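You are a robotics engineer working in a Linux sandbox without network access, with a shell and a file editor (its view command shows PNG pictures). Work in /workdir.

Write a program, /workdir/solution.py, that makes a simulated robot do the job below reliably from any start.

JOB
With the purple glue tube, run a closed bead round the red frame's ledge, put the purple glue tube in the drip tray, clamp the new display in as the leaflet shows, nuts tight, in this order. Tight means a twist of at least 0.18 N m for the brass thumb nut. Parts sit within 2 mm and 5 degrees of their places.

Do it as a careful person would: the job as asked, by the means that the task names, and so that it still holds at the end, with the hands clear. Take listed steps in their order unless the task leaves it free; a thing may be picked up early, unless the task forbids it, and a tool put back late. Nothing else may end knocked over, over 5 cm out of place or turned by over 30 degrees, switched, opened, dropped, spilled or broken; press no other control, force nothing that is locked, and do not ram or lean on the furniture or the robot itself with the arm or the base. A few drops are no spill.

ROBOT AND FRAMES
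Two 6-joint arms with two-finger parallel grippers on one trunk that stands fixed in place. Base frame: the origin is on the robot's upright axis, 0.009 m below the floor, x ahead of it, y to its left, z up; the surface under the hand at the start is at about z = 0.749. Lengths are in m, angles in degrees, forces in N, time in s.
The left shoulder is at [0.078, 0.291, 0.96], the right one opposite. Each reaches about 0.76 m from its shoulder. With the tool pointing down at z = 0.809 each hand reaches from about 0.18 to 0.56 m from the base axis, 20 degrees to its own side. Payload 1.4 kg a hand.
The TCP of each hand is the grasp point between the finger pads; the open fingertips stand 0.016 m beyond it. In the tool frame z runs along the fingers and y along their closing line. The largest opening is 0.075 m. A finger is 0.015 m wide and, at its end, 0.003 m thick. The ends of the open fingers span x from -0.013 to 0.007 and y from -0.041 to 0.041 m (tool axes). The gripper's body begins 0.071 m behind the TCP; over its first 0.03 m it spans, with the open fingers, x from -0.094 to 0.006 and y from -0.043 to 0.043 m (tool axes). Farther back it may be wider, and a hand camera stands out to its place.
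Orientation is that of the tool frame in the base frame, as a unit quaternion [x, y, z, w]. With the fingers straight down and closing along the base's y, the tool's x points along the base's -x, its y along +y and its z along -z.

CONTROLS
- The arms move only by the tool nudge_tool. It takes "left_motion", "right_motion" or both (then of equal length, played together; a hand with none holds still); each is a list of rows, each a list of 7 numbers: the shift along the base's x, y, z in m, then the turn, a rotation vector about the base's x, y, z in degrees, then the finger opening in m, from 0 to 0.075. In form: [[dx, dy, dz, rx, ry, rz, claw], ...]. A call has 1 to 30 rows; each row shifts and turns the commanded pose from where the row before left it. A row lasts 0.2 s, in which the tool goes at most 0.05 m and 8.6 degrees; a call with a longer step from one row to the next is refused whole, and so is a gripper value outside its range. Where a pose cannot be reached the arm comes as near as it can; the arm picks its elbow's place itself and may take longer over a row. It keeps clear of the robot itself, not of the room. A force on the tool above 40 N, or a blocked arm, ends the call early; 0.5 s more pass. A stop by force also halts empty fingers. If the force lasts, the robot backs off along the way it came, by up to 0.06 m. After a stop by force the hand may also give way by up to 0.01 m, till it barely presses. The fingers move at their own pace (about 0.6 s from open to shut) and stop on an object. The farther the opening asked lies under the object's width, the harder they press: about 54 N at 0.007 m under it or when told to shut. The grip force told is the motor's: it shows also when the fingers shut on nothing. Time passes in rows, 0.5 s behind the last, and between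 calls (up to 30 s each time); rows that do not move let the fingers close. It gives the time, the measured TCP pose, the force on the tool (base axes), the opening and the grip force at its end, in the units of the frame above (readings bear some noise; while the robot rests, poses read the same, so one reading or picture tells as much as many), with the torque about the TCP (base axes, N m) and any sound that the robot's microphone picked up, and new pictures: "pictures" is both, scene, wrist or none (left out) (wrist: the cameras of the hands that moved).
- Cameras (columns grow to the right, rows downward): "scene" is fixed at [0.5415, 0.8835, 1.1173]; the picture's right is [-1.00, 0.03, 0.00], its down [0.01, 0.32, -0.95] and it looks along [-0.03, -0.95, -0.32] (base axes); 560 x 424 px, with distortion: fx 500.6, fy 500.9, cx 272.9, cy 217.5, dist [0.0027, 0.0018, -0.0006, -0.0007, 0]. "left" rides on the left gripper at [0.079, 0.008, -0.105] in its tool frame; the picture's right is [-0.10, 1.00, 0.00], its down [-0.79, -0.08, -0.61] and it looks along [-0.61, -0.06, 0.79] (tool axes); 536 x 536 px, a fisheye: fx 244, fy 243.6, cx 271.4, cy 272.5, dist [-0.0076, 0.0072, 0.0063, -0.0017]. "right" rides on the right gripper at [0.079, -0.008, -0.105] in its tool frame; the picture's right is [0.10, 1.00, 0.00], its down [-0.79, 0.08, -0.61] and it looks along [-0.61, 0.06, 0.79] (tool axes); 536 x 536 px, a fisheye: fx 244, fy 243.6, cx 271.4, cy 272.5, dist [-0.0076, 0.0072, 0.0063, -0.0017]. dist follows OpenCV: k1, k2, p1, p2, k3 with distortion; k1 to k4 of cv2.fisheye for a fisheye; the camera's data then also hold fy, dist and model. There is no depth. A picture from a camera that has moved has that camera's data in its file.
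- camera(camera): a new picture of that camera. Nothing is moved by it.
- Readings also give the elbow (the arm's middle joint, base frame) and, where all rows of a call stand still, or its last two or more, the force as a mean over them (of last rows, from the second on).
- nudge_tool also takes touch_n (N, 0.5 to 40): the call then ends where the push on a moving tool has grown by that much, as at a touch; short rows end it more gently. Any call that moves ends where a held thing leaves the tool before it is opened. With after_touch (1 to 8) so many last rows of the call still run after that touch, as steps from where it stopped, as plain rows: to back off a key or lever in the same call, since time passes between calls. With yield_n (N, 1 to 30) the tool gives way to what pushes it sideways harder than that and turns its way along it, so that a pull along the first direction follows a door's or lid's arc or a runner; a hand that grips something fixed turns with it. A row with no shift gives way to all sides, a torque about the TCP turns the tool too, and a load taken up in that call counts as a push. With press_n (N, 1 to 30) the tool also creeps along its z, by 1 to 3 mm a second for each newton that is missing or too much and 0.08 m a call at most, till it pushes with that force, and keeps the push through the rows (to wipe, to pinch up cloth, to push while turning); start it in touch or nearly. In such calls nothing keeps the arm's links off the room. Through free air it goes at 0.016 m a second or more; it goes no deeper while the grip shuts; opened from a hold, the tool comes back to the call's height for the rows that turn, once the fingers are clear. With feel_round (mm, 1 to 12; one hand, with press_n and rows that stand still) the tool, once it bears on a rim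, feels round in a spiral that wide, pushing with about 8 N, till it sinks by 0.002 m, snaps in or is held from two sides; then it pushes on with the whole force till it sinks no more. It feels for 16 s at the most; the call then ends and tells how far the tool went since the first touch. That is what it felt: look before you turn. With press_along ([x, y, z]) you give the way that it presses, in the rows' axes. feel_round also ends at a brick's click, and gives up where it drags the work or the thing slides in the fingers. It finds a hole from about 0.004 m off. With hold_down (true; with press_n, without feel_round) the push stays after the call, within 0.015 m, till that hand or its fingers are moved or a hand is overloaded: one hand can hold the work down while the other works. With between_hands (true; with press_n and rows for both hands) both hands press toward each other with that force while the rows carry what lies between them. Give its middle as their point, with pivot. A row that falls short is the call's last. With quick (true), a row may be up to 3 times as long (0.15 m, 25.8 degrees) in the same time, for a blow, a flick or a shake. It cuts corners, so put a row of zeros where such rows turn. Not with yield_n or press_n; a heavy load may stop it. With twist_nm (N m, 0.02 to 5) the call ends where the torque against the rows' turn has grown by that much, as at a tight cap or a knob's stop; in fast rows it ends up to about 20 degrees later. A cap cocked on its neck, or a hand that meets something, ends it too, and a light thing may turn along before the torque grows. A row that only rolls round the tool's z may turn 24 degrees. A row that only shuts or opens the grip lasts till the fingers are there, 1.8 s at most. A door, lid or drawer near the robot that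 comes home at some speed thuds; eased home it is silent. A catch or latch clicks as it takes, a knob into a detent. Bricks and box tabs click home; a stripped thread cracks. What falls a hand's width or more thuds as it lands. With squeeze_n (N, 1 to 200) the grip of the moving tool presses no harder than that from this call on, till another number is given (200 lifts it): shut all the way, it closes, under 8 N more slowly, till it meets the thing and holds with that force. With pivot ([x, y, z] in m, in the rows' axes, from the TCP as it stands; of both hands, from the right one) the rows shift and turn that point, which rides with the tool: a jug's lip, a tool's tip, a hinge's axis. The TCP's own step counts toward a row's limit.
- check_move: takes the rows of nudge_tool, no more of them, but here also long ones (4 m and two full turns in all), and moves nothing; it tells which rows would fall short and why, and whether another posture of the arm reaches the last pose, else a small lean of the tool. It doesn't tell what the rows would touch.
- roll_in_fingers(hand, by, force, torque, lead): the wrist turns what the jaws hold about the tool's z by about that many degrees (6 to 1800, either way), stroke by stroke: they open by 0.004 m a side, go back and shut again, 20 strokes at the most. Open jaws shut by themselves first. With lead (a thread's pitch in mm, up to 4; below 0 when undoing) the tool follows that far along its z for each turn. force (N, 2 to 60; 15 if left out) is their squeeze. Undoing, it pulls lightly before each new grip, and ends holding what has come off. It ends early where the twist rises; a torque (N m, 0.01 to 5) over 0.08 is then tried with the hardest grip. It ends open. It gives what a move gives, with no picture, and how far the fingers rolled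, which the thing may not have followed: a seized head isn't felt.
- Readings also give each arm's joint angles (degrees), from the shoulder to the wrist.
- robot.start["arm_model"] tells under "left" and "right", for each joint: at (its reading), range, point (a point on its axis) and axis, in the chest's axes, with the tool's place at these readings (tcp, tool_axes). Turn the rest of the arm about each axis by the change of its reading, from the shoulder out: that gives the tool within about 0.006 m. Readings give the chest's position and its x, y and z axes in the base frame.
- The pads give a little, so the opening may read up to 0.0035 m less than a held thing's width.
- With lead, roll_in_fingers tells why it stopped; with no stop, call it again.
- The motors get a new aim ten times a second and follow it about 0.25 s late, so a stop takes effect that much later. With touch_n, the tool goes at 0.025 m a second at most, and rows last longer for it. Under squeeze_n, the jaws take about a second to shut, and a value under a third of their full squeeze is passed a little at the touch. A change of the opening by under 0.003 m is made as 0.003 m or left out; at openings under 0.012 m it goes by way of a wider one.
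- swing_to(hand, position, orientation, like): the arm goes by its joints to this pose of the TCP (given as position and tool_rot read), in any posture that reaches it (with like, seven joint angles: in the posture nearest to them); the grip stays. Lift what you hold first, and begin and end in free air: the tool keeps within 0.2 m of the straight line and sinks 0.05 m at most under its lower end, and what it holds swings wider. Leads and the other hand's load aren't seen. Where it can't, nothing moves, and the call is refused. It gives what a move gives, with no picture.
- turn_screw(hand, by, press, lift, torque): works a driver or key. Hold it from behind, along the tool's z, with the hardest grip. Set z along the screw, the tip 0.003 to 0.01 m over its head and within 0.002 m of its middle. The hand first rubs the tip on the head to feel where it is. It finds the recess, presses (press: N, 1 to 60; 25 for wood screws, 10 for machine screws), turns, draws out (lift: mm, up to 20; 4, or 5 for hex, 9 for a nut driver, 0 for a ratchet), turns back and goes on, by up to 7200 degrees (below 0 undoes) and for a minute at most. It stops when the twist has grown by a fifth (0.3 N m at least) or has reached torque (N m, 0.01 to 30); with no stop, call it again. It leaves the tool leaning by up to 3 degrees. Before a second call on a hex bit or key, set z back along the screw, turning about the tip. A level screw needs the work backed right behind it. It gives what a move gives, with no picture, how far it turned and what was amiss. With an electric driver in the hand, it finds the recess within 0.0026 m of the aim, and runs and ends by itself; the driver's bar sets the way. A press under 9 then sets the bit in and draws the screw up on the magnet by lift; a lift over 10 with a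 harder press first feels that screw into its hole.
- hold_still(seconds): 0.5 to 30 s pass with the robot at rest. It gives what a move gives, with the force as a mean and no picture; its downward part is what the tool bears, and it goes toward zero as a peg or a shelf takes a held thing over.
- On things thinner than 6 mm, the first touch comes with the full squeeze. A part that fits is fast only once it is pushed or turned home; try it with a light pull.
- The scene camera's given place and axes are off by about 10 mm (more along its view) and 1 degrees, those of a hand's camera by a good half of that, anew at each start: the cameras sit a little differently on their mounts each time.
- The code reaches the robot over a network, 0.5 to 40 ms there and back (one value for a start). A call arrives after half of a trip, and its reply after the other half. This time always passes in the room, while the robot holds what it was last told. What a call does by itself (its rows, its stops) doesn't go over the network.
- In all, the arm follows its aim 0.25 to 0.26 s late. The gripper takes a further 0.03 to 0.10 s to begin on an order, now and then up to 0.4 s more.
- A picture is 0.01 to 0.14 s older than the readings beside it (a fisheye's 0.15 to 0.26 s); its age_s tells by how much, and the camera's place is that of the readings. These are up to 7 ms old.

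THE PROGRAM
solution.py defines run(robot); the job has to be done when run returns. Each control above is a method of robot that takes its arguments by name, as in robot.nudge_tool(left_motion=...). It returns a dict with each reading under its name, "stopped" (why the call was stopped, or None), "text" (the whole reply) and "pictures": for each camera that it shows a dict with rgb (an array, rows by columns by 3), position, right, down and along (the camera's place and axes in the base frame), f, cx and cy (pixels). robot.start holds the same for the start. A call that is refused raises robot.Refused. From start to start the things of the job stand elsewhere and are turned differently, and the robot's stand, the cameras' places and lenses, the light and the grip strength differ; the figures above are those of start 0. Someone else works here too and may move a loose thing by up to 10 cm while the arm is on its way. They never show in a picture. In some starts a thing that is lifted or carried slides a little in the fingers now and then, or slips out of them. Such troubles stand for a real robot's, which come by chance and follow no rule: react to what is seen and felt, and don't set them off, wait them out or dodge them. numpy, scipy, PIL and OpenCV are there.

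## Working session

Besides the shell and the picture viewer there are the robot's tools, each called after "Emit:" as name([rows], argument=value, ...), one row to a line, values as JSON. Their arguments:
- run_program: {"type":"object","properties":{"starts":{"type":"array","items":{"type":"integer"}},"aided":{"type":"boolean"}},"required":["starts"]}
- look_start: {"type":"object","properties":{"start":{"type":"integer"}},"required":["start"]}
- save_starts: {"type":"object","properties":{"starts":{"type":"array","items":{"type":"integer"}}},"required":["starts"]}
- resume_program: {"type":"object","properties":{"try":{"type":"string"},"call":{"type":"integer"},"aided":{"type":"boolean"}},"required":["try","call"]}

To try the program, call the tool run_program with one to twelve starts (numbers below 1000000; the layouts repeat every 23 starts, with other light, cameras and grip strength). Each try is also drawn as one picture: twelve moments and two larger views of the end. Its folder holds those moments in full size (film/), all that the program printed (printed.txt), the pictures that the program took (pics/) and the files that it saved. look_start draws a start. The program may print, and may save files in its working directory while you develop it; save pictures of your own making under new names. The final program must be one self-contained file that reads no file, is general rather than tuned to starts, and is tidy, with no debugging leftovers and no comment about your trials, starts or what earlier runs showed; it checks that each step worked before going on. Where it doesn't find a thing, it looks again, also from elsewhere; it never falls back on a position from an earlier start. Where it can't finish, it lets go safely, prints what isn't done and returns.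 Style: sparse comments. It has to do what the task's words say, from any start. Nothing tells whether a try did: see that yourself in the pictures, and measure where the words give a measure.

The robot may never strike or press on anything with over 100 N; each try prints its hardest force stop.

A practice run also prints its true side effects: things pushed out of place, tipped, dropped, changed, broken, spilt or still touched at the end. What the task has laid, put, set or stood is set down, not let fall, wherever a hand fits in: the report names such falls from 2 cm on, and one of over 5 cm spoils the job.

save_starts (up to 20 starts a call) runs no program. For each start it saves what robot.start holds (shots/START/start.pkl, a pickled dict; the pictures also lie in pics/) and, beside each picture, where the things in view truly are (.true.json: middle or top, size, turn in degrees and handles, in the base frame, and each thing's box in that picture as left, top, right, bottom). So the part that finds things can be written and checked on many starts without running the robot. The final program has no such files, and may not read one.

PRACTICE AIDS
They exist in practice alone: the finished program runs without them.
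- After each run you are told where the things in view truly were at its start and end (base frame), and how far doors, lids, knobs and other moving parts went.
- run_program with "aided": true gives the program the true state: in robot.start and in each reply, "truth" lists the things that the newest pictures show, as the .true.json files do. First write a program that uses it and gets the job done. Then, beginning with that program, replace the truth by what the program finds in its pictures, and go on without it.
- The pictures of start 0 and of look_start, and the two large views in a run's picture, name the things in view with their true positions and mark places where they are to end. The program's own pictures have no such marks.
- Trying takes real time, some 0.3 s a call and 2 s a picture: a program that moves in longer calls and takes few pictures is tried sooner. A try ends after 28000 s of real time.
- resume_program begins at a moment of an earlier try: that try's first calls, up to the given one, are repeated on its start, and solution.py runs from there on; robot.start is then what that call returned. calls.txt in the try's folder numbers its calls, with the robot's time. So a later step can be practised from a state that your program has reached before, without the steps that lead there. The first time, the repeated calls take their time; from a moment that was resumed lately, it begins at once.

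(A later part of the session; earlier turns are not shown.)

```bash
cd /workdir && cat src/arm.py src/scan.py
```

```text
# ----------------------------------------------------------------- one arm

DOWN = np.diag([-1.0, 1, -1])
JOINTS = np.arange(6)


class Setback(Exception):
    """A step did not work out and may be tried again."""


def facing(azimuth, tilt=0.0, lean=0.0):
    """Tool axes: fingers down, tipped outward by tilt and sideways by lean, seen along azimuth."""
    return rot(Z * azimuth) @ rot(X * lean) @ rot(-Y * tilt) @ DOWN


def moved(T, shift):
    return pose(T[:3, 3] + shift, T[:3, :3])


def gap(A, B, point=(0, 0, 0)):
    """Shift of a point that rides along, and turn, that lead from pose A to pose B."""
    return np.r_[apply(B, point) - apply(A, point), rotvec(B @ inv(A))]


def between(A, B, share):
    step = gap(A, B) * share
    return pose(A[:3, 3] + step[:3], rot(step[3:]) @ A[:3, :3])


def line(A, B, stride):
    step = gap(A, B)
    count = max(1, math.ceil(max(norm(step[:3]) / stride, norm(step[3:]) / rad(5))))
    return [between(A, B, (k + 1) / count) for k in range(count)]


class Friction:
    """Running estimate of each joint's dead band: its middle, its half width and the kick that just moves it."""

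    USUAL = rad([[0, -0.15, -0.2, -0.05, 0, 0], [0.6, 1.15, 0.9, 0.9, 0.7, 0.5], [0.5, 1.3, 0.9, 0.4, 0.5, 0.4]])
    DOUBT = rad([[0.15, 0.3, 0.35, 0.45, 0.2, 0.2], [0.1, 0.25, 0.2, 0.1, 0.1, 0.08], [0.2, 0.5, 0.4, 0.2, 0.15, 0.15]])
    JITTER = rad([0.2, 0.25, 0.25, 0.27, 0.2, 0.2])
    REST = rad([0.35, 0.7, 0.5, 0.5, 0.35, 0.3])
    YIELD = np.array([0.45, 0.65, 0.58, 0.45, 0.42, 0.36])
    PASSED = 0.65
    # A kick would fling the arm across the free play of its first joint.
    KICKED = JOINTS > 0

    def __init__(self):
        self.state = self.USUAL.copy()
        self.wide = np.einsum("kj,kl->jkl", self.DOUBT ** 2, np.eye(3))
        self.cover = self.wide.copy()
        self.burden = np.zeros(6)

    @property
    def middle(self):
        return self.state[0] + self.burden

    def forget(self, share):
        share = min(share, 1)
        self.cover += share * (self.wide - self.cover)
        self.state[1:] += 0.4 * share * (self.USUAL - self.state)[1:]

    def learn(self, slopes, surprise, used, noise):
        H = np.array(slopes).T
        spread = np.einsum("jkl,jl->jk", self.cover, H)
        gain = spread / ((spread * H).sum(1) + noise ** 2)[:, None] * used[:, None]
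        self.state += gain.T * np.clip(surprise, -rad(1.2), rad(1.2))
        self.cover -= np.einsum("jk,jl->jkl", gain, spread)
        self.forget(0.02)

    def lead(self, change):
        return self.middle + self.state[1] * np.clip(change / rad(0.12), -1, 1)

    def held(self, lag, went, wanted, rough=1.0):
        way = np.sign(np.where(abs(went) > rad(0.1), went, wanted))
        surprise = lag - self.middle - way * self.state[1]
        stuck = (abs(went) <= rad(0.1)) & (surprise * way > 0)
        self.learn([way * way, way, 0 * way], surprise + stuck * way * self.JITTER / 2,
                   stuck | (abs(went) > rad(0.1)), self.JITTER * rough)

    def kick(self, change):
        way = np.sign(change) * self.KICKED
        rest = np.where(self.KICKED, self.middle + way * self.REST, change + self.lead(change))
        return rest, way * np.clip(self.state[2] + abs(change) / self.YIELD, 0, rad(4))

    def kicked(self, went, wanted):
        way = np.sign(wanted)
        surprise = (wanted - went) * way / self.YIELD + (went * way < rad(0.03)) * self.JITTER / 2
        self.learn([way / self.PASSED, 0 * way, way * way], surprise, way != 0, self.JITTER * 1.3)


def sighting(view, fit, shift=0.0, turn=0.0):
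    """A landmark's pose in the camera's frame, with the matrix that whitens its errors."""
    seen = inv(view.pose) @ fit.pose
    lever = np.eye(6)
    lever[:3, 3:] = np.cross(np.eye(3), inv(seen)[:3, 3])
    cover = 2 * fit.cover + lever * np.repeat([shift, turn], 3) ** 2 @ lever.T
    return view.q, seen, np.linalg.inv(np.linalg.cholesky(cover))


def sag(q):
    lift, fore, hand = np.cumsum(q[1:4])
    fore, level = math.cos(fore - 0.24), math.cos(hand)
    return rad([0, 0.22 * math.sin(lift) + 0.14 * fore + 0.04 * level, 0.43 * fore + 0.12 * level,
                0.73 * level, -0.62 * math.sin(q[4]) * math.sin(hand), 0])


class Arm:
    """Commands one soft arm in joint space and keeps track of where its tool truly is."""

    PLAY = rad(0.16)
    STIFFNESS = np.array([80, 80, 80, 40, 10, 10])
    # Joint offsets, shift and tilt of the foot, length of the upper arm.
    USUAL = np.r_[np.zeros(10), rad(-0.95), 0]
    DOUBT = np.r_[rad([2, 0.3, 0.4, 3.5, 1.5, 3]), 0.025, 0.025, 0.02, rad([0.3, 0.3]), 0.002]

    def __init__(self, robot, side):
        start = robot.start
        self.robot, self.side = robot, side
        self.chain, self.true = Chain(side, start), Chain(side, start)
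        self.adjust(self.USUAL)
        self.local = np.zeros(6)
        self.q = self.chain.joints(start)
        self.log = []  #DEV
        self.claw = OPEN
        self.load = None
        self.friction = Friction()
        self.note(start)
        self.aim, self.calls = self.read, 0
        self.sightings = []
        self.lens = View(start["pictures"][side])
        self.mount = self.lens.pose = find_mount(self.lens, side, self.read, self.opening)

    def note(self, reply):
        self.reply = reply
        self.opening = reply[self.side + "_opening"]
        self.read = pose(reply[self.side + "_position"], Rotation.from_quat(reply[self.side + "_tool_rot"]).as_matrix())
        q = self.chain.joints(reply)
        weight = np.repeat([7.0, 0.9], 3)
        J = self.jacobian(q) * weight[:, None]
        q = q + np.linalg.solve(J.T @ J + np.eye(6), J.T @ (weight * gap(self.chain.forward(q), self.read)))
        self.play = q[0] - self.PLAY, q[0] + self.PLAY
        q[0] = np.clip(self.q[0], *self.play)
        self.q = q
        self.friction.burden = J[2] / weight[2] / self.STIFFNESS * (self.load.weight if self.load else 0)

    def jacobian(self, q, point=(0, 0, 0)):
        T = self.chain.forward(q)
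        return np.stack([gap(T, self.chain.forward(q + 1e-5 * d), point) / 1e-5 for d in np.eye(6)], 1)

    def adjust(self, errors):
        self.errors = errors
        self.true.UPPER = Chain.UPPER + errors[11]
        self.base = pose(self.chain.foot + errors[6:9], rot([*errors[9:11], 0])) @ pose(-self.chain.foot)

    def place(self, q):
        return self.base @ self.true.forward(q + self.errors[:6] + self.local + sag(q))

    @property
    def tool(self):
        return self.place(self.q)

    def solve(self, T):
        q = self.true.inverse(inv(self.base) @ T)
        if q is None:
            return None
        q = q - self.errors[:6] - self.local
        q = q - sag(q)
        return q if (q > Chain.LOW).all() and (q < Chain.HIGH).all() else None

    def reach(self, T):
        q = self.solve(T)
        if q is None:
            raise Setback(f"the {self.side} arm does not reach there")
        return q

    def bearing(self, point):
        x, y = (point - self.chain.foot)[:2]
        return math.atan2(y, x)

    def misfit(self, sighting, mark, change=0):
        q, seen, whiten = sighting
        return whiten @ gap(np.eye(4), inv(mark) @ self.place(q + change) @ self.mount @ seen)

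    def calibrate(self, mark):
        """Fit the arm's errors to all sightings of a landmark."""
        def residuals(x):
            self.adjust(self.USUAL + x * self.DOUBT)
            return np.concatenate([x, *(self.misfit(sighting, mark) for sighting in self.sightings)])

        self.local = np.zeros(6)
        residuals(least_squares(residuals, (self.errors - self.USUAL) / self.DOUBT, loss="soft_l1", f_scale=3).x)

    def pin(self, sighting, mark):
        """Take up what is left of the arm's error in this posture."""
        def residuals(change):
            return np.r_[self.misfit(sighting, mark, change), (self.local + change) / rad(0.25)]

        change = least_squares(residuals, np.zeros(6), x_scale=0.01).x
        slack = (JOINTS == 0) * (np.clip(self.q[0] + change[0], *self.play) - self.q[0])
        self.q, self.local = self.q + slack, self.local + change - slack

    def send(self, path, **options):
        for row in range(0, len(path), 30):
            rows = []
            for q in path[row:row + 30]:
                T = self.chain.forward(q)
                step = gap(self.aim, T)
                rows.append([*step[:3].tolist(), *deg(step[3:]).tolist(), float(self.claw)])
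                self.aim = T
            reply = self.robot.nudge_tool(**{self.side + "_motion": rows}, **options)
            self.note(reply)
            self.calls += 1
            self.log.append((np.array(path[row:row + 30]), self.claw, {k: v for k, v in reply.items() if k.startswith(self.side) or k == "clock"}, self.q))  #DEV
            [print("   >>", x) for x in reply["text"].split("\n") if "joints allow" not in x and (":" not in x[:24] or "reach" in x or not x.startswith(("clock", "left", "right", "chest")))]  #DEV
            short = reply["stopped"] or "out of reach" in reply["text"]
            try:
                self.feel_load()
            finally:
                if short:
                    self.rejoin()
            if short:
                raise Setback(f"a move of the {self.side} arm was cut short ({reply['stopped'] or 'out of reach'})")

    def feel_load(self):
        thing = self.load
        if thing:
            thing.pose = self.tool @ thing.hold
            if self.opening < thing.width - 0.009 or "left the tool" in str(self.reply["stopped"]):
                self.load, thing.lost = None, True
                raise Setback(f"the {thing.name} slipped out of the fingers")

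    def rejoin(self):
        """Make the commanded pose known again: it is lost in a move that is cut short, and drifts from call to call."""
        self.aim, self.calls = self.read, 0
        self.friction.state[0] = Friction.USUAL[0]
        with contextlib.suppress(self.robot.Refused):
            self.note(self.robot.swing_to(hand=self.side, position=self.reply[self.side + "_position"],
                                          orientation=self.reply[self.side + "_tool_rot"],
                                          like=self.reply[self.side + "_joint angles"]))

    def aimed(self):
        return self.chain.inverse(self.aim)

    def steps(self, a, b, speed=1.0):
        poses = [self.chain.forward(a + (b - a) * t) for t in np.linspace(0, 1, 9)]
        gaps = np.array([gap(A, B) for A, B in zip(poses, poses[1:])])
        count = math.ceil(8 * max(norm(gaps[:, :3], axis=1).max() / 0.04, norm(gaps[:, 3:], axis=1).max() / rad(8)) / speed + 1e-6)
        return [a + (b - a) * (k + 1) / count for k in range(count)]

    def follow(self, commands, speed=1.0, rest=1, **options):
        path = [self.aimed()]
        for q in commands:
            path += self.steps(path[-1], q, speed)
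        self.send(path[1:] + path[-1:] * rest, **options)

    def trace(self, path, free=True, **options):
        """Run through joint positions, each command led by the friction band."""
        before = self.q
        changes = np.diff([before, *path], axis=0)
        far = abs(changes).sum(0).max()
        options.setdefault("rest", 1 if far < rad(4) else 3)
        self.follow([q + self.friction.lead(change * min(len(path), 3)) for q, change in zip(path, changes)], **options)
        self.friction.forget(far / rad(60))
        if free:
            went = self.q - before if len(path) == 1 else changes[-1]
            self.friction.held(self.aimed() - self.q, went, changes[-1], 1 if far < rad(4) else 1.6)

    def catch_up(self, q):
        """Lift the tool the rest of the way where friction has left it short of a posture."""
        for _ in range(3):
            if self.place(q)[2, 3] - self.tool[2, 3] > 0.006:
                self.follow([np.clip(self.aimed() + q - self.q, Chain.LOW - 0.04, Chain.HIGH + 0.04)])

    def glide(self, T, speed=0.04, **options):
        self.trace([self.reach(P) for P in line(self.tool, T, 0.2 * speed)], **options)

    def grip(self, opening, rows=4, **options):
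        self.claw = opening
        self.follow([self.q + self.friction.middle], rest=rows - 1, **options)

    def clasp(self, force, width=0.0):
        for _ in range(8):
            before = self.opening
            self.grip(0, 4, squeeze_n=force)
            if before - self.opening < 0.0005 or self.opening < width:
                return

    def pulse(self, change, free=True):
        before = self.q
        rest, kick = self.friction.kick(change)
        self.follow([before + rest, before + rest + kick, before + rest], 1.2)
        if free:
            went, kicked = self.q - before, Friction.KICKED
            self.friction.kicked(went, change * kicked)
            self.friction.held(self.aimed() - self.q, went * ~kicked, change * ~kicked, 0.6)
        self.log[-1] += (change,)  #DEV

    def twist(self, point):
        """The torque on the tool about the upright through a point."""
        return (self.reply[self.side + "_moment"] + np.cross(self.tool[:3, 3] - point, self.reply[self.side + "_contact_force"]))[2]

    def miss(self, T, point, within):
        """How far the tool is off T, in units of the tolerances (mm and degrees)."""
        return gap(self.tool, T, point) / metric(within)

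    def settle(self, T, point=(0, 0, 0), within=(1, 1, 1, 1.5, 1.5, 1.5), tries=12, free=True):
        """Kick the joints over their friction in small pulses till the tool is at T."""
        scatter = rad([0.09, 0.13, 0.14, 0.13, 0.07, 0.07])
        for left in range(tries, -1, -1):
            error = self.miss(T, point, within)
            if norm(error.reshape(2, 3), axis=1).max() < 1:
                return True
            if not left:
                return False
            J = self.jacobian(self.q, point) / metric(within)[:, None]
            plans = []
            for mask in range(1, 64):
                used = (mask >> JOINTS) & 1 > 0
                change = np.zeros(6)
                change[used] = np.linalg.lstsq(J[:, used], error, rcond=None)[0]
                plans.append((norm(error - J @ change) ** 2 + 0.3 * norm(J * scatter * used) ** 2, change))
            change = min(plans, key=first)[1]
            self.pulse(change * min(1, rad(0.9) / abs(change).max()), free)

    def ease(self, T, point=(0, 0, 0), within=(1, 1, 1, 1.5, 1.5, 1.5), stride=0.004, free=True):
        for P in line(self.tool, T, stride)[:-1]:
            self.settle(P, point, np.multiply(within, 1.5), 3, free)
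        return self.settle(T, point, within, 12 if free else 4, free)

    def look(self):
        for _ in range(4):
            before = self.q
            self.note(self.robot.hold_still(seconds=0.5))
            if abs(self.q - before).max() < rad(0.1):
                break
        self.feel_load()
        reply = self.robot.camera(camera=self.side)
        view = View(reply["pictures"][self.side])
        view.q, view.pose = self.q, self.tool @ self.mount
        self.truth = reply.get("truth"); DEV.shots += 1  #DEV
        self.log.append(("look", self.q, self.opening, view.pose, DEV.shots, self.truth, self.load and self.load.pose))  #DEV
        return view.without(self.tool, gripper_solids(self.opening))


# ----------------------------------------------------- searching the bench

CELL = 0.003
BENCH = np.stack(np.meshgrid(np.arange(0.14, 0.86, CELL), np.arange(-0.7, 0.64, CELL), [0.0], indexing="ij"), -1)[:, :, 0]


def around(point, reach):
    inside = abs(BENCH - np.clip(point, BENCH[0, 0], BENCH[-1, -1])) < reach
    return BENCH[np.ix_(inside[:, 0, 0], inside[0, :, 1])]


def sharpness(view, points):
    rays = view.pose[:3, 3] - points
    return np.maximum(rays[..., 2], 0.02) / norm(rays, axis=-1) ** 3


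def slopes(views, points):
    """Colour gradient over a level grid, blended from all views."""
    total, weights = 0, 1e-3
    for view in views:
        uv = view.pixel(points)
        colour = view.sample(view.rgb, uv)
        weight = (cv2.erode(view.sees(uv).astype(np.uint8), None) * sharpness(view, points) ** 2).astype(np.float32)
        total += np.stack([cv2.Sobel(colour, -1, 0, 1), cv2.Sobel(colour, -1, 1, 0)]) * weight[..., None]
        weights += weight[..., None]
    return total / weights / 8


def scan(views, edges, ground, yaws, count):
    """The poses on a level grid where a model's edges show best."""
    edges = edges(Z) if callable(edges) else edges
    edges = edges[edges["kind"] != RIDGE]
    edges = edges[::max(1, len(edges) // 70)]
    rows, cols, rim = *ground.shape[:2], 60

    @functools.cache
    def field(level):
        return slopes(views, ground + Z * level * 0.008)

    @functools.cache
    def response(level, tint, either, sector):
        down, right = field(level) if either else field(level) @ np.float32(tint)[:, None]
        c, s = math.cos(sector * np.pi / 12), math.sin(sector * np.pi / 12)
        across, along = down * c + right * s, norm(right * c - down * s, axis=2)
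        across = norm(across, axis=2) if either else across[..., 0]
        return np.pad(cv2.dilate(np.maximum(across - along, 0) / (abs(across) + 1.5), None), rim)

    scores = np.zeros((len(yaws), rows, cols), np.float32)
    for score, yaw in zip(scores, yaws):
        for edge in shifted(edges, pose(axes=rot(Z * yaw))):
            i, j = np.round(edge["at"][:2] / CELL).astype(int) + rim
            sector = round(math.atan2(edge["out"][1], edge["out"][0]) * 12 / np.pi) % 24
            score += response(round(edge["at"][2] / 0.008), tuple(edge["tint"]), edge["kind"] == EITHER, sector)[i:i + rows, j:j + cols]
        score[:] = cv2.blur(score, (3, 3))
    seeds = []
    for _ in range(count):
        k, i, j = np.unravel_index(scores.argmax(), scores.shape)
        seeds.append(pose(ground[i, j], rot(Z * yaws[k])))
        scan.last.append(scores[k, i, j] / len(edges))  #DEV
        scores[abs(wrap(yaws - yaws[k])) < rad(25), max(i - 5, 0):i + 6, max(j - 5, 0):j + 6] = 0
    return seeds
scan.last = []  #DEV


def nearest(views, T, size, count=6):
    """The views that show most of a thing at T, and largest."""
    points = apply(T, circle(size, 0.01, count=8))
    worth = [(view.sees(view.pixel(points)) * sharpness(view, points) ** 0.5).sum() for view in views]
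    return [views[k] for k in np.argsort(worth)[:-count - 1:-1]]


def tones(views, points):
    """The logarithm of the points' colour in each view that shows them."""
    pixels = [view.pixel(points) for view in views]
    return np.ma.stack([np.ma.array(np.log(view.sample(view.rgb, uv) + 25), mask=np.dstack([~view.sees(uv)] * 3))
                        for view, uv in zip(views, pixels)])


def purple_patches(views, points):
    """Poses of the purple patches of about the tube's size, with y along them."""
    colour = tones(views, points)
    purple = ((colour[..., ::2].min(3) - colour[..., 1] > 0.11).mean(0) > 0.55).filled(False)
    labels, count = ndimage.label(ndimage.binary_dilation(purple, iterations=4))
    for label in range(count):
        patch = points[purple & (labels == label + 1)]
        middle, size, turn = cv2.minAreaRect(patch[:, :2].astype(np.float32))
        if len(patch) > 15 and 0.045 < max(size) < 0.11:
            yield pose([*middle, patch[0, 2]], rot(Z * rad(turn + 90 * (size[0] > size[1]))))


class Ground:
    """Where the green mat lies bare, and where unknown things stand up from it."""

    GRID = BENCH[::3, ::3]

    def __init__(self, views, table):
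        flat = tones(views, self.GRID + Z * table)
        cast = np.ma.median(flat - np.ma.median(flat, 0), (1, 2), keepdims=True)
        ground = np.ma.median(flat - cast, 0)
        mat = ndimage.binary_opening((ground[..., 1] - ground[..., ::2].max(2) > 0.08).filled(False))
        green = np.ma.median(ground[mat], 0)
        self.bare = ((ground - green).std(2) < 0.05).filled(False)
        self.dull = (ground.std(2) < 0.15).filled(False) & ~self.bare
        mat = cv2.fillConvexPoly(mat.astype(np.uint8), cv2.convexHull(np.argwhere(mat.T)), 1)
        mat = ndimage.binary_erosion(mat, iterations=6, border_value=1)
        posts = []
        for height in (0.03, 0.045, 0.06):
            layer = tones(views, self.GRID + Z * (table + height)) - cast
            usual = np.ma.median(layer, 0)
            alike = (((layer - usual).std(3) < 0.09).mean(0) > 0.7) & (layer.count(0)[..., 0] >= 3)
            vivid = ((usual - green).std(2) > 0.11) & (usual.std(2) > 0.15)
            posts.append(self.GRID[mat & (alike & vivid).filled(False)] + Z * (table + height))
        self.posts = np.concatenate(posts)
        self.dull &= mat

    def cells(self, points):
        return tuple(np.clip(np.round((points - self.GRID[0, 0])[..., :2] / (3 * CELL)), 0, np.subtract(self.bare.shape, 1)).astype(int).T)

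    def free(self, beside=None):
        """How far each cell is from anything but the mat, or the flat sheet under a given point."""
        sheets, _ = ndimage.label(self.dull)
        clear = self.bare if beside is None else self.bare | self.dull & (sheets == sheets[self.cells(beside)])
        return ndimage.distance_transform_edt(ndimage.binary_closing(clear)) * 3 * CELL
```

```bash
cd /workdir && cat my/com.py my/rim.py my/gl.py my/gq.py my/ed.py my/sb.sh my/e.sh; cat src/grip.py; head -60 src/kin.py
```

```text
import pickle,sys
sys.path.insert(0,'/workdir/my')
from plot import *
from mont import mont
for f in ['kin','cam','fit','grip','arm','press','tube','parts','scan','things','plan','look','hands','job']: exec(open(f'/workdir/src/{f}.py').read())
exec(open('/workdir/my/pk.py').read())
np.set_printoptions(precision=2,suppress=True,linewidth=170)
def ortho(v,T,w,h,res,z=0,how=cv2.INTER_CUBIC):
    # T: object->camera ; columns = -y, rows = -x
    yy,xx=np.meshgrid(-np.arange(-w/2,w/2+res/2,res),-np.arange(-h/2,h/2+res/2,res))
    return np.clip(v.sample(v.rgb,v.project(apply(T,np.stack([xx,yy,xx*0+z],-1))),how),0,255)
def load6(s):
    st,L=pickle.load(open(f'/workdir/runs/006_start{s}/log.pkl','rb'))
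    V=[]
    for side in L:
        for l in L[side]:
            if l[0]=='view':
                v=View(l[2]['pictures'][side]);v.side=side;v.o=l[2];v.cmd=l[1];V.append(v)
    tr={t['name']:t for t in st['truth']}
    return st,V,tr
def draw(v,T,edges=None,m=None,s=3,box=None,gain=1.0,flip=True,pts=None):
    if edges is not None and m is None: m=Match(v,T,edges,2)
    if callable(edges): edges=edges(inv(T)[:3,3])
    uv=np.zeros((0,2))
    if edges is not None:
        eye=inv(T)[:3,3];facing=((eye-edges['at'])*edges['out']).sum(1)>0
        uv=v.project(apply(T,edges['at']-np.outer(edges['drop']*facing,Z)))
    uv2=v.project(apply(T,pts)) if pts is not None else np.zeros((0,2))
    if box is None: box=(0,0,v.rgb.shape[1],v.rgb.shape[0])
    elif np.isscalar(box):
        a=np.r_[uv,uv2];c=(a.min(0)+a.max(0))/2;x0,y0=np.clip(c-box/2,0,np.array(v.rgb.shape[1::-1])-box).astype(int);box=(x0,y0,x0+box,y0+box)
    x0,y0,x1,y1=box
    im=v.rgb*gain
    im=im+(v.usable==0)[...,None]*np.array([0,0,25],np.float32)
    im=cv2.resize(im[y0:y1,x0:x1],None,fx=s,fy=s,interpolation=cv2.INTER_CUBIC).clip(0,255).astype(np.uint8)
    def dot(p,c,r=1): cv2.circle(im,tuple(int(a) for a in ((p-[x0,y0]+.5)*s-.5)*16),int(r*13),c,-1,cv2.LINE_AA,4)
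    good=np.zeros(len(uv),bool)
    if m is not None and len(m.found)==len(uv): good[m.found]=abs(m.errors(T))<.9
    for p,g in zip(uv,good): dot(p,(0,255,255) if g else (255,0,255))
    for p in uv2: dot(p,(255,255,0),1.5)
    return im[::-1,::-1].copy() if flip and v.fisheye else im
def nominal(side):
    s=1 if side=='left' else -1
    A=np.array([[-.0977*s,.9952,0],[-.7872,-.0772*s,-.612],[-.609,-.0598*s,.791]]).T
    return pose((.0795,.0078*s,-.105),rot(rotvec(A)))
def toolpose(o,side): return pose(o[side+'_position'],Rotation.from_quat(o[side+'_tool_rot']).as_matrix())
def mounts(st): return {s:find_mount(View(st['pictures'][s]),s,toolpose(st,s),st[s+'_opening'])[0] for s in['left','right']}
def balance(v):
    c=np.median(v.rgb[455:490,255:290].reshape(-1,3),0);c=v.rgb[455:490,255:290].reshape(-1,3).mean(0)
    v.rgb=v.rgb*(c.mean()/c).astype(np.float32);return c
def loadrun(name,f='log.pkl'):
    st,d,r=pload(f'/workdir/runs/{name}/{f}')
    V={}
    for side in d:
        V[side]=[]
        for l in d[side]['log']:
            if isinstance(l[0],str):
                v=View(l[-1]['pictures'][side]);v.q,v.aim,v.tool,v.opening=l[1:5];v.H=d[side]['mount'];v.C=v.tool@v.H;v.truth=l[-1].get('truth');v.side=side
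                hide(v,inv(v.H),gripper_solids(v.opening));V[side].append(v)
    return st,d,r,V
def locate(v,press,edges=None,wide=True):
    f=max((Fit([(v,v.C)],PRESS_EDGES if edges is None else edges,press@pose(d),(20,20,20,5,5,5),(16,8,4,2),press) for d in [(0,0,0),(0,.015,0),(0,-.015,0),(.012,0,0),(-.012,0,0)][:5 if wide else 1]),key=lambda f:f.count)
    v.P=inv(f.pose)@v.C;v.fit=f
    return v.P
def side_ortho(v,T,w,z0,z1,res):
    # T object->camera; plane through the object's z axis facing the camera
    e=inv(T)[:3,3];u=unit(np.cross(Z,e))
    a,z=np.meshgrid(np.arange(-w/2,w/2+res/2,res),np.arange(z1,z0-res/2,-res))
    im=np.clip(v.sample(v.rgb,v.project(apply(T,a[...,None]*u+z[...,None]*Z)),cv2.INTER_CUBIC),0,255)
    return im
def grid(im,x0,y0,res,step=.005,sx=1,sy=-1):
    im=np.ascontiguousarray(im.clip(0,255).astype(np.uint8));h,w=im.shape[:2]
    for k in range(-200,200):
        x=int(round((k*step-x0)/res*sx));y=int(round((k*step-y0)/res*sy))
        if 0<=x<w: im[::6,x]=(0,255,255);cv2.putText(im,'%g'%round(k*step*1000),(x-6,h-4),0,.35,(255,255,0))
        if 0<=y<h: im[y,::6]=(0,255,255);cv2.putText(im,'%g'%round(k*step*1000),(0,y-2),0,.35,(255,255,0))
    return im
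from scipy.spatial import cKDTree
def curve(v,T,edges):
    eye=inv(T)[:3,3]
    if callable(edges): edges=edges(eye)
    facing=((eye-edges['at'])*edges['out']).sum(1)>0
    P=edges['at']-np.outer(edges['drop']*facing,Z);uv=v.project(apply(T,P))
    al=unit(v.project(apply(T,P+1e-4*edges['along']))-uv+1e-12);n=al[:,::-1]*[1,-1]
    n*=np.where((n*(v.project(apply(T,P+1e-4*edges['out']))-uv)).sum(1)<0,-1,1)[:,None]
    return uv,n
def tune(model,N,groups,spread,sig=1.0,rounds=3):
    # groups: list of [sights,pose]; model(P) with attribute access
    K=list(N);g0=np.array([N[k] for k in K],float);g=g0.copy();mk=lambda g:model(type('P',(),dict(zip(K,g))))
    sc=np.r_[np.array(spread[:3])*1e-3,rad(spread[3:])];pri=[G[1] for G in groups]
    for it in range(rounds):
        E=mk(g);Es=[mk(g+.05*d) for d in np.eye(len(g))];H=np.eye(len(g))/sig**2;b=(g-g0)/sig**2;al=[]
        for G,p0 in zip(groups,pri):
            f=Fit(G[0],E,G[1],spread,(3,2),p0);G[1]=f.pose
            def err(E,T):
                r=[]
                for v,m in zip(G[0],f.matches):
                    C=v.pose
                    if not len(m.pixels): continue
                    uv,n=curve(v,inv(C)@T,E);k=cKDTree(np.c_[uv,n*3]).query(np.c_[m.view.project(apply(inv(C)@f.pose,m.points)),m.normal*3])[1];r.append(((uv[k]-m.pixels)*n[k]).sum(1))
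                return np.concatenate(r)
            e=err(E,f.pose);w=np.concatenate([m.weight for m in f.matches])/(1+(e/.6)**2)**2/.5**2;al.append(e)
            Jg=np.stack([(err(x,f.pose)-e)/.05 for x in Es],1).clip(-6,6);Jp=np.stack([(err(E,f.pose@pose(d[:3]*sc[:3]*1e-3,rot(d[3:]*sc[3:]*1e-3)))-e)/1e-3 for d in np.eye(6)],1)
            A=np.linalg.inv(Jp.T@(Jp*w[:,None])+np.eye(6));B=Jg.T@(Jp*w[:,None])
            H+=Jg.T@(Jg*w[:,None])-B@A@B.T;b+=Jg.T@(w*e)
        g=g-np.linalg.solve(H,b);e=np.concatenate(al);print('tune',it,len(e),np.median(abs(e)))
    s=np.sqrt(np.diag(np.linalg.inv(H)));print(', '.join(f'{k}={x:.2f}' for k,x in zip(K,g)),'\n sig',s)
    return mk(g)
def cal6(s):
    import os
    st,V,tr=load6(s);fn=f'/tmp/cal6_{s}.pkl'
    f=tr['red frame'];press=pose(np.array(f['centre'])-[0,0,.004],rot(Z*rad(f['yaw']+180)))
    if os.path.exists(fn): H,Cs=pickle.load(open(fn,'rb'))
    else: H,Cs=mounts(st),None
    for v in V: v.H=H[v.side];hide(v,inv(v.H),gripper_solids(v.o[v.side+'_opening']))
    if Cs is None:
        for side in H:
            ch=Chain(side,st);off=np.zeros(6);seen=[];W=[v for v in V if v.side==side]
            for v in W:
                v.q=ch.joints(v.o);v.C=ch.forward(v.q+off)@v.H;locate(v,press,wide=len(seen)<4)
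                v.ok=v.fit.support>.6 and v.fit.count>150
                if v.ok:
                    seen.append((v.q,v.P@inv(v.H)))
                    off=least_squares(lambda x:np.r_[np.ravel([gap(ch.forward(q+x),press@T)/np.repeat([.001,rad(.25)],3) for q,T in seen]),x/rad(2)],off,loss='soft_l1').x
            for v in W: v.C=ch.forward(v.q+off)@v.H
            print(s,side,len(seen),deg(off))
        Cs=[v.C for v in V];pickle.dump((H,Cs),open(fn,'wb'))
    for v,C in zip(V,Cs): v.C=C
    return st,V,tr,press

def load30(s):
    st,d,r=pload(f'/workdir/runs/030_start{s}/log.pkl');V=[];tr={t['name']:t for t in st['truth']}
    ch={k:Chain(k,st) for k in d}
    for side,tag,q,op,p,t in r['data']:
        v=View(p);v.side,v.tag,v.q,v.H,v.chain=side,tag,q,d[side]['mount'],ch[side];hide(v,inv(v.H),gripper_solids(op));v.pose=v.chain.forward(q)@v.H;V.append(v)
        for x in t: tr[x['name']]=x
    nuts=[t for t in st['truth'] if 'nut' in t['name']]
    return V,tr,nuts,r['press']

class Fake: pass
def cal30(s):
    """calibrated views of run 030 in the true frame"""
    import os
    st,d,r=pload(f'/workdir/runs/030_start{s}/log.pkl');V,tr,nuts,press=load30(s);fn=f'/tmp/arms30_{s}.pkl'
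    if os.path.exists(fn): A=pload(fn)
    else:
        rb=Fake();rb.start=st;A={k:Arm(rb,k) for k in d}
        for v in V:
            f=max([Fit([v],PRESS_EDGES,T,(20,20,30,6,6,5),(12,6,3,2)) for T in scan([v],PRESS_EDGES,.752,rad(np.arange(-20,21,5)),2)],key=lambda f:f.count)
            if f.support>.8 and f.count>150: A[v.side].sightings.append(sighting(v,f,.0005,rad(.08)))
        for a in A.values(): a.calibrate(press);a.robot=None;a.reply=None;print(np.mean([a.misfit(x,press)**2 for x in a.sightings]).round(2),end=' ')
        pdump(A,fn)
    for v in V: v.pose=A[v.side].place(v.q)@v.H
    return V,tr,nuts,press,A
def mosaic(V,c,w,h,res,z,R=np.eye(3),p=2):
    yy,xx=np.meshgrid(-np.arange(-w/2,w/2+res/2,res),-np.arange(-h/2,h/2+res/2,res));P=np.stack([xx,yy,xx*0],-1)@R.T+[c[0],c[1],z];t=0;W=1e-9
    for v in V:
        uv=v.pixel(P);k=(v.sees(uv)*sharpness(v,P)**p)[...,None];t=t+v.sample(v.rgb,uv,cv2.INTER_CUBIC)*k;W=W+k
    return (t/W).clip(0,255).astype(np.uint8)
def show(im,name='m0'): cv2.imwrite(f'/workdir/my/{name}.png',np.ascontiguousarray(np.asarray(im).clip(0,255).astype(np.uint8)[...,::-1]))
class DEV:
    shots=0;tries=3
    say=staticmethod(lambda *a:None);tell=staticmethod(lambda *a:None)
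class Run:
    """a recorded try: job (end state or snapshot) and its pictures by shot number"""
    def __init__(s,name,snap='end'):
        import glob
        s.dir=glob.glob(f'/workdir/runs/{name}')[0];s.job=pload(f'{s.dir}/end.pkl');s.looks={}
        for a in s.job.arms:
            for l in a.log:
                if isinstance(l[0],str): s.looks[l[4]]=(a,l)
        s.files=sorted((f for f in glob.glob(s.dir+'/pics/*.png') if not os.path.basename(f).startswith('000_') and 'scene' not in f),key=lambda f:int(os.path.basename(f).split('_')[0]))
        s.first=max(s.looks)-len(s.files)+1
        if snap!='end': s.job=pload(f'{s.dir}/{snap}.pkl')
    def view(s,n,fresh=False):
        import json
        a,l=s.looks[n];f=s.files[n-s.first];d=json.load(open(f[:-3]+'json'));d['rgb']=cv2.imread(f)[...,::-1]
        v=View(d);v.q,v.arm,v.opening,v.truth,v.load=l[1],a,l[2],l[5],l[6]
        v.pose=l[7] if len(l)>7 else l[3]
        if fresh:
            loc=a.local;a.local=loc*0;v.pose=a.place(v.q)@a.mount;a.local=loc
        v.tool=v.pose@inv(a.mount)
        return v.without(v.tool,gripper_solids(l[2]))
    def true(s,name,n=None):
        out={}
        for k in ([n] if n else sorted(s.looks)):
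            for t in s.looks[k][1][5] or []:
                if name in t['name']: out[tuple(np.round(t['centre'],2))]=(apply(s.job.press.pose@inv(s.job.true),t['centre']),t)
        return list(out.values())
def crop(v,T,edges=None,box=100,s=3,pts=None,gain=1.):
    return draw(v,inv(v.pose)@T,edges,box=box,s=s,pts=pts if edges is not None or pts is not None else np.zeros((1,3)),gain=gain)
def tile(ims,cols):
    h=max(i.shape[0] for i in ims);w=max(i.shape[1] for i in ims);ims=[np.pad(i,((0,h-i.shape[0]),(0,w-i.shape[1]),(0,0))) for i in ims]
    ims+=[ims[0]*0]*(-len(ims)%cols);return np.vstack([np.hstack(ims[k:k+cols]) for k in range(0,len(ims),cols)])
import sys; sys.path.insert(0,'my')
from com import *
ims=[]
for a in sys.argv[1:]:
    s,*ns=a.split(':');r=Run('043_start'+s)
    for n in map(int,ns):
        v=r.view(n);T=inv(v.pose)@r.job.press.pose
        ims.append(ortho(v,T,.175,.09,.00025,.0075)*1.5)
        f=r.true('red frame',n);d=r.true('new display',n)
        if f and d: print(s,n,(d[0][0]-f[0][0])*1000,d[0][1:],f[0][1:])
show(tile(ims,2))
import sys; sys.path.insert(0,'my')
from com import *
ims=[]
for a in sys.argv[1:]:
    s,*ns=a.split(':');r=Run('043_start'+s)
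    for n in map(int,ns):
        v=r.view(n);T=inv(v.pose)@r.job.press.pose
        ims.append(ortho(v,T,.175,.09,.00025,.0062)*1.5);print(s,n,inv(T)[:3,3]*1000)
show(tile(ims,2))
import sys; sys.path.insert(0,'my')
from com import *
OFF,st,D=pickle.load(open('my/gp.pkl','rb'))
np.set_printoptions(precision=0)
def pale(r):
    c=ndimage.uniform_filter1d(r['rgb'].astype(float)@TINT,3,axis=1,mode='wrap')
    return c[A:B].min(0)/(1+ndimage.median_filter(c[26:32].max(0),31,mode='wrap'))
for TINT,A,B in ((LIGHT,18,19),(X,18,19),(X,16,21)):
  print(TINT*100,A,B)
  for s in D:
    out=[]
    for own,lo,hi in ((1,.9,9),(1,-9,.9),(0,.9,9),(0,-9,.9)):
      P=[[],[]]
      for r in D[s]:
        if r['own']!=own: continue
        p=pale(r);sel=ndimage.minimum_filter(r['ok'],17,mode='wrap')&(r['slope']>lo)&(r['slope']<hi)&(r['sharp']>(12 if own else 0))
        P[1]+=list(p[sel&(st<r['k']-1)&(st>0)]);P[0]+=list(p[sel&(st>r['k']+2)&(st<83)])
      out.append('%3d %3d | %3d %3d'%(*np.percentile(P[1]+[0],[50,98])*100,*np.percentile(P[0]+[0],[2,50])*100))
    if s in (2,15,12,8,9): print('%2d'%s,*out,sep='     ')
def sub(f,*pairs):
    p=f'/workdir/src/{f}.py' if '/' not in f else '/workdir/'+f;s=open(p).read()
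    for a,b in zip(pairs[::2],pairs[1::2]):
        assert s.count(a)==1,(f,s.count(a),a)
        s=s.replace(a,b)
    open(p,'w').write(s)
def put(f,start,end,new):
    p=f'/workdir/src/{f}.py' if '/' not in f else '/workdir/'+f;s=open(p).read();assert s.count(start)==1,(s.count(start),start);a=s.index(start);b=s.index(end,a+1) if end else len(s)
    open(p,'w').write(s[:a]+new+s[b:])
#!/bin/bash
for d in /workdir/runs/$1_*; do echo -n "$(basename $d | sed 's/.*start//'): "; grep -E "Setback|>>|shunt|Traceback" $d/detail.txt | sed -E 's/Setback: (the )?//; s/shunt.*/shunt/; s/ +/ /g; s/(glue|thumb|rubber|press) //g' | cut -c1-90 | awk '{n=$1;$1="";if($0==p)printf "%s",n;else printf " |%s%s",$0,n;p=$0}'; echo; done
#!/bin/bash
# e.sh RUN from to [exclude]
/workdir/my/d.sh $1 $2 "${4:-zzzz}" | awk -v b=$3 '{n=substr($1,2)+0; if(n<=b) print}' | sed -E 's/ \[[0-9]+ [0-9.]+\] ERR/ ERR/' | cut -c1-135


# ------------------------------------------------------------- the gripper

OPEN = 0.075
FINGER_BACK = np.array([[6.2, 1.3, 16], [6.2, 2.9, 13.05], [6.25, 7.5, -12.5], [6.4, 10.7, -20.55], [6.45, 22.35, -48.3]]) * MM
FINGER_PAD = np.array([[-5.35, 0.1, 14.4], [-17.5, 0.05, 0.2], [-35.3, 1.3, -19.2]]) * MM
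PLAIN_ROOT = np.array([[6.25, 25.25, -54.6], [6.3, 25.2, -62.7], [-24.2, 24.55, -63.1]]) * MM
RACK_ROOT = np.array([[5.8, 23.75, -52.7], [5.4, 24.15, -70.6], [-25.4, 26.2, -69.3]]) * MM
RACK = np.array([[7.1, -10, -64.9], [7.1, -27, -64.9]]) * MM
MOTOR = np.array([[-35.55, 27.3, -100], [-35.55, 27.3, -125]]) * MM


def gripper_edges(side, opening):
    rack = 1 if side == "left" else -1
    parts = [strand((RACK + Y * opening / 2) * [1, rack, 1], Z, LIGHT)]
    for s in (1, -1):
        root = RACK_ROOT if s == rack else PLAIN_ROOT
        for line, out in ((FINGER_BACK, Y), (root, Y), (FINGER_PAD, -Y)):
            parts.append(strand((line + Y * opening / 2) * [1, s, 1], s * out, LIGHT))
        parts.append(strand(MOTOR * [1, s, 1], s * Y, LIGHT))
    return np.concatenate(parts)


def box(xs, ys, zs):
    return np.array([[x, y, z] for x in xs for y in ys for z in zs], float)


def gripper_solids(opening):
    solids = [box((-0.085, 0.004), (-0.042, 0.042), (-0.072, -0.088)),
              box((-0.07, -0.012), (-0.04, 0.04), (-0.085, -0.098)),
              np.r_[circle(0.03, -0.09, (-0.044, 0), 8), circle(0.03, -0.22, (-0.044, 0), 8)]]
    tip = np.r_[FINGER_BACK[:3], FINGER_PAD[:2], [[0.006, 0, 0.016], [0.006, 0, -0.013]]]
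    root = np.r_[FINGER_BACK[2:], FINGER_PAD[1:], box((-0.085, 0.006), (0.003, 0.025), (-0.055, -0.07))]
    for s in (1, -1):
        solids += [(part + Y * opening / 2) * [1, s, 1] for part in (tip, root)]
    return solids + [box((0, 0.007), (-0.04, 0.04), (-0.065, -0.075))]


def find_mount(view, side, tool, opening):
    """The hand camera's true pose in the tool frame, from the outline of the fingers."""
    told = inv(tool) @ view.pose
    edges = gripper_edges(side, opening)
    edges["at"] -= told[:3, 3]
    view.pose = pose(axes=told[:3, :3])
    shifts = [np.zeros(3), *(0.008 * np.eye(3)), *(-0.008 * np.eye(3))]
    best = max((Fit([view], edges, pose(shift), (5, 5, 6, 0.4, 0.4, 0.4), (16, 8, 4, 2), np.eye(4)) for shift in shifts),
               key=lambda fit: fit.count)
    return pose(told[:3, 3]) @ inv(best.pose) @ view.pose
import contextlib
import copy
import functools
import itertools
import math
import operator

import cv2
import numpy as np
from scipy import ndimage
from scipy.optimize import least_squares
from scipy.spatial import ConvexHull
from scipy.spatial.distance import cdist
from scipy.spatial.transform import Rotation

rad, deg, norm = np.radians, np.degrees, np.linalg.norm
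first, counted = operator.itemgetter(0), operator.attrgetter("count")
X, Y, Z = np.eye(3)
MM = 1e-3


# ---------------------------------------------------------------- geometry

def rot(vector):
    return cv2.Rodrigues(np.asarray(vector, float))[0]


def rotvec(matrix):
    return Rotation.from_matrix(matrix[:3, :3]).as_rotvec()


def pose(position=(0, 0, 0), axes=None):
    T = np.eye(4)
    T[:3, 3] = position
    if axes is not None:
        T[:3, :3] = axes
    return T


def inv(T):
    return pose(-T[:3, :3].T @ T[:3, 3], T[:3, :3].T)


def apply(T, points):
    return np.asarray(points, float) @ T[:3, :3].T + T[:3, 3]


def unit(v):
    v = np.asarray(v, float)
    return v / norm(v, axis=-1, keepdims=True)


def metric(spread):
    return np.r_[np.multiply(spread[:3], MM), rad(spread[3:])]


def wrap(angle, period=2 * np.pi):
    return (angle + period / 2) % period - period / 2
```

```bash
cd /workdir && my/sb.sh 043; grep -h "rim " runs/043_start*/detail.txt | cut -c1-200 | head -40
```

```text
1: 
10:  | tube is not lying in the drip tray.[248] | >> stopped in row 18 (left hand): the held thing left the tool; the commanded pose i[257] | tube slipped out of the fingers.[257] | no hand can get at the tube.[275][281] | display does not lie flush in the frame.[322][334][346][358][370]
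12:  | display does not lie flush in the frame.[277] | pad does not sit right.[294] | plate does not sit right.[324]
15:  | nut is not where it was.[367][368][465][471][477][483][489]
19:  | shunt[305]
2:  | bead of does not close.[311] | tube slipped out of the fingers.[421] | tube is not where it was.[426] | tube is not in sight.[442][458]
20:  | plate does not come to rest over its place.[324][340][374] | nut is not where it was.[423] | shunt[427] | fingers missed the nut.[430] | shunt[430]
3:  | shunt[359]
6:  | tube does not come to rest over its place.[325]
7:  | nut is not where it was.[395]
8:  | display does not lie flush in the frame.[261][273][285][297][309]
9:  | display does not lie flush in the frame.[257][269][281][293][305]
[235] rim 122 [  0.  117.5 141.9 248.9 333.9] [50 51] [ 51.1  50.5 161.  -66.1  -5.4 139.6]
[312] rim 124 [  0.   38.8  72.8 132.8 211.7] [ 96  97 111 112] [ 41.3  59.8 160.7 -66.2   4.6 139.8]
[315] rim 124 [  0.    6.6  76.6 153.9 228.6] [ 95  96  97 111 112] [ 41.4  60.9 160.3 -67.3   4.7 136.5]
[318] rim 124 [  0.   28.1  76.6 159.1 225. ] [ 96  97 111 112] [ 40.2  62.4 161.  -65.9   4.8 138.5]
[321] rim 124 [  0.   13.6  81.  149.7 213.8] [ 95  96  97 111 112] [ 40.7  60.7 159.  -67.8   6.2 137.1]
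[324] rim 121 [  0.   29.7  83.6 160.3 215.7] [ 95  96  97 111 112] [ 70.3  27.5 158.8 -62.7   0.  131.9]
[327] rim 123 [  0.   30.   86.2 152.7 214. ] [ 96  97 111 112] [ 41.9  60.6 163.1 -66.3   3.4 139. ]
[330] rim 123 [  0.   33.8  75.7 152.4 214.8] [ 96  97 111 112] [ 41.1  60.9 158.9 -65.3   4.  137.5]
[333] rim 124 [  0.   34.7  80.8 155.5 204.3] [ 96  97 111 112] [ 40.9  61.1 159.6 -65.5   3.5 138. ]
[336] rim 122 [  0.   47.3  83.3 166.6 226.9] [ 96  97 111 112] [ 67.2  23.  155.5 -59.6   1.9 135.1]
[339] rim 124 [  0.   15.1  86.1 149.2 220.3] [ 95  96  97 111 112] [ 39.9  61.2 160.3 -67.2   5.3 138. ]
[342] rim 124 [  0.   34.3  75.4 142.  212. ] [ 96  97 111 112] [ 41.   60.9 160.5 -64.9   3.9 139.1]
[345] rim 123 [  0.   39.2  79.  151.2 204.9] [ 96  97 111 112] [ 40.9  61.6 158.5 -66.5   5.1 139.2]
[348] rim 122 [  0.   28.9  80.  164.7 230.2] [ 95  96  97 111 112] [ 65.8  23.7 155.4 -58.9   5.4 131.6]
[351] rim 123 [  0.   26.4  72.4 144.5 203.4] [ 96  97 111 112] [ 42.5  62.2 160.6 -65.7   2.7 139.2]
[354] rim 124 [  0.   18.   77.1 147.2 217.2] [ 95  96  97 111 112] [ 40.4  60.3 159.6 -65.1   4.5 137.1]
[357] rim 124 [  0.   48.9  93.3 148.5 210. ] [ 96  97 111 112] [ 39.4  61.  159.6 -65.8   4.6 138.9]
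[360] rim 122 [  0.   35.9  79.2 160.6 214.5] [ 95  96  97 111 112] [ 69.2  22.8 153.9 -59.7   1.9 134.3]
[363] rim 124 [  0.   16.2  76.2 140.1 214.1] [ 73  95  96  97 111 112] [ 41.4  60.3 162.1 -65.3   4.1 138.9]
[366] rim 124 [  0.    7.7  81.8 161.4 204.6] [ 95  96  97 111 112] [ 40.5  60.7 160.4 -64.8   6.6 137.3]
[369] rim 123 [  0.   10.   83.  144.5 203.3] [ 95  96  97 111 112] [ 41.5  62.7 159.5 -68.2   4.6 136.4]
[267] rim 125 [  0.    0.    2.7 220.1 346. ] [11 12 21 22 23 24 25 26 27 28 29 30 31 32 33 34 35 36 37 38 39 40 41 42 43 44 45 46 47 48 49 50 51 52 53 54 55 56 58 59 60 61 62 63] [ 16.4  31.1 178.3 -
[270] rim 125 [ 29.9  43.9 161.7 294.4 410.5] [29 30 31 32 33 34 35] [ 16.2  29.6 176.2 -78.3   1.4 163.3]
[273] rim 125 [ 15.3  32.5 149.6 274.7 406.8] [29 30 31 32 33 34 35 36] [ 16.5  29.7 178.4 -80.3   2.5 163.2]
[276] rim 125 [ 10.3  32.8 145.5 279.6 408.7] [29 30 31 32 33 34 35] [ 17.4  31.5 179.  -80.9   2.5 164.1]
[279] rim 122 [ 46.7  93.6 148.3 282.  422.7] [30] [ 13.3  67.5 208.2 -69.6   1.  129. ]
[333] rim 125 [ 48.6  81.5 140.  284.2 359.2] [] [ 24.2  25.1 182.  -98.   16.5 187.7]
[251] rim 124 [  0.   42.9  52.5 106.5 216.3] [103 104 105] [ 50.9  56.7 162.1 -78.1  19.3 160.2]
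[289] rim 125 [  0.   47.   63.6 119.5 245.6] [31 84 87 88] [ 47.5  55.5 162.3 -76.5  11.4 160.6]
[292] rim 124 [  0.   52.4  69.2 120.1 225.4] [87 88] [ 45.9  56.3 159.3 -78.   11.7 160.3]
[257] rim 123 [ 55.9  67.9  91.9 161.5 293.8] [] [ 43.7  59.2 157.6 -97.9   6.1 191.6]
[369] rim 124 [  0.   68.2 106.5 179.  270.5] [87 88] [ 58.6  56.  157.4 -80.9  -2.1 161.5]
[313] rim 82 [  0.    0.    0.  126.8 300. ] [  0  86  87  89  91  92  93  94  95  96  97  98  99 100 101 102 103 104 105 106 107 108 109 110 111 112 113 114 115 116 117 118 119 120 121 122 123 124] [
[316] rim 82 [ 92.4 118.2 152.3 234.1 342.6] [] [-22.6  73.2 160.1 -98.6  13.1 190.5]
[251] rim 125 [  0.    0.    0.   50.3 170.6] [  0   2   3   4   5   6   7   8   9  10  11  12  13  14  15  16  17  18  19  25  26  29  30  44  45  47  48  49  50  93  95  99 100 101 102 103 104 105 1
[254] rim 125 [  0.    0.   44.9 163.6 262.8] [25 26 28 29 30 31 32 33 39 44 45 47 48 49 50] [ 16.2  35.1 177.  -87.5  -7.8 163. ]
[257] rim 125 [  0.    0.   53.8 144.8 259.4] [25 26 29 44 45 47 48 49 50] [ 17.4  35.1 177.3 -89.4  -8.9 161.5]
[260] rim 125 [  0.    0.   52.9 156.3 278.2] [ 25  26  44  45  47  48  49  50 110] [ 17.7  35.6 176.7 -88.8  -7.6 161.9]
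[263] rim 121 [  0.    0.   60.4 163.2 243.5] [25 26 29 30 31 32 33 44 45 46 47 48 49 50 51] [ 18.1  34.9 178.9 -67.6  20.8 167.7]
[266] rim 125 [  0.    0.   58.6 182.9 262. ] [25 26 29 30 31 32 33 34 45 47 48 49 50] [ 17.2  32.5 178.4 -88.7  -9.  162.9]
```

```bash
cd /workdir && python my/rim.py 12:266:267:269:270 9:256:257 8:259:260 | cut -c1-60
```

```text
12 266 [-2.  1.  4.] ({'name': 'new display', 'centre': [0.5
12 267 [-2.  1.  4.] ({'name': 'new display', 'centre': [0.5
12 269 [0. 0. 3.] ({'name': 'new display', 'centre': [0.508,
12 270 [0. 0. 3.] ({'name': 'new display', 'centre': [0.508,
9 256 [ 0.03 -1.    2.  ] ({'name': 'new display', 'centre':
9 257 [ 0.03 -1.    2.  ] ({'name': 'new display', 'centre':
8 259 [ 0.87 -1.11  2.  ] ({'name': 'new display', 'centre':
8 260 [ 0.87 -1.11  2.  ] ({'name': 'new display', 'centre':
```

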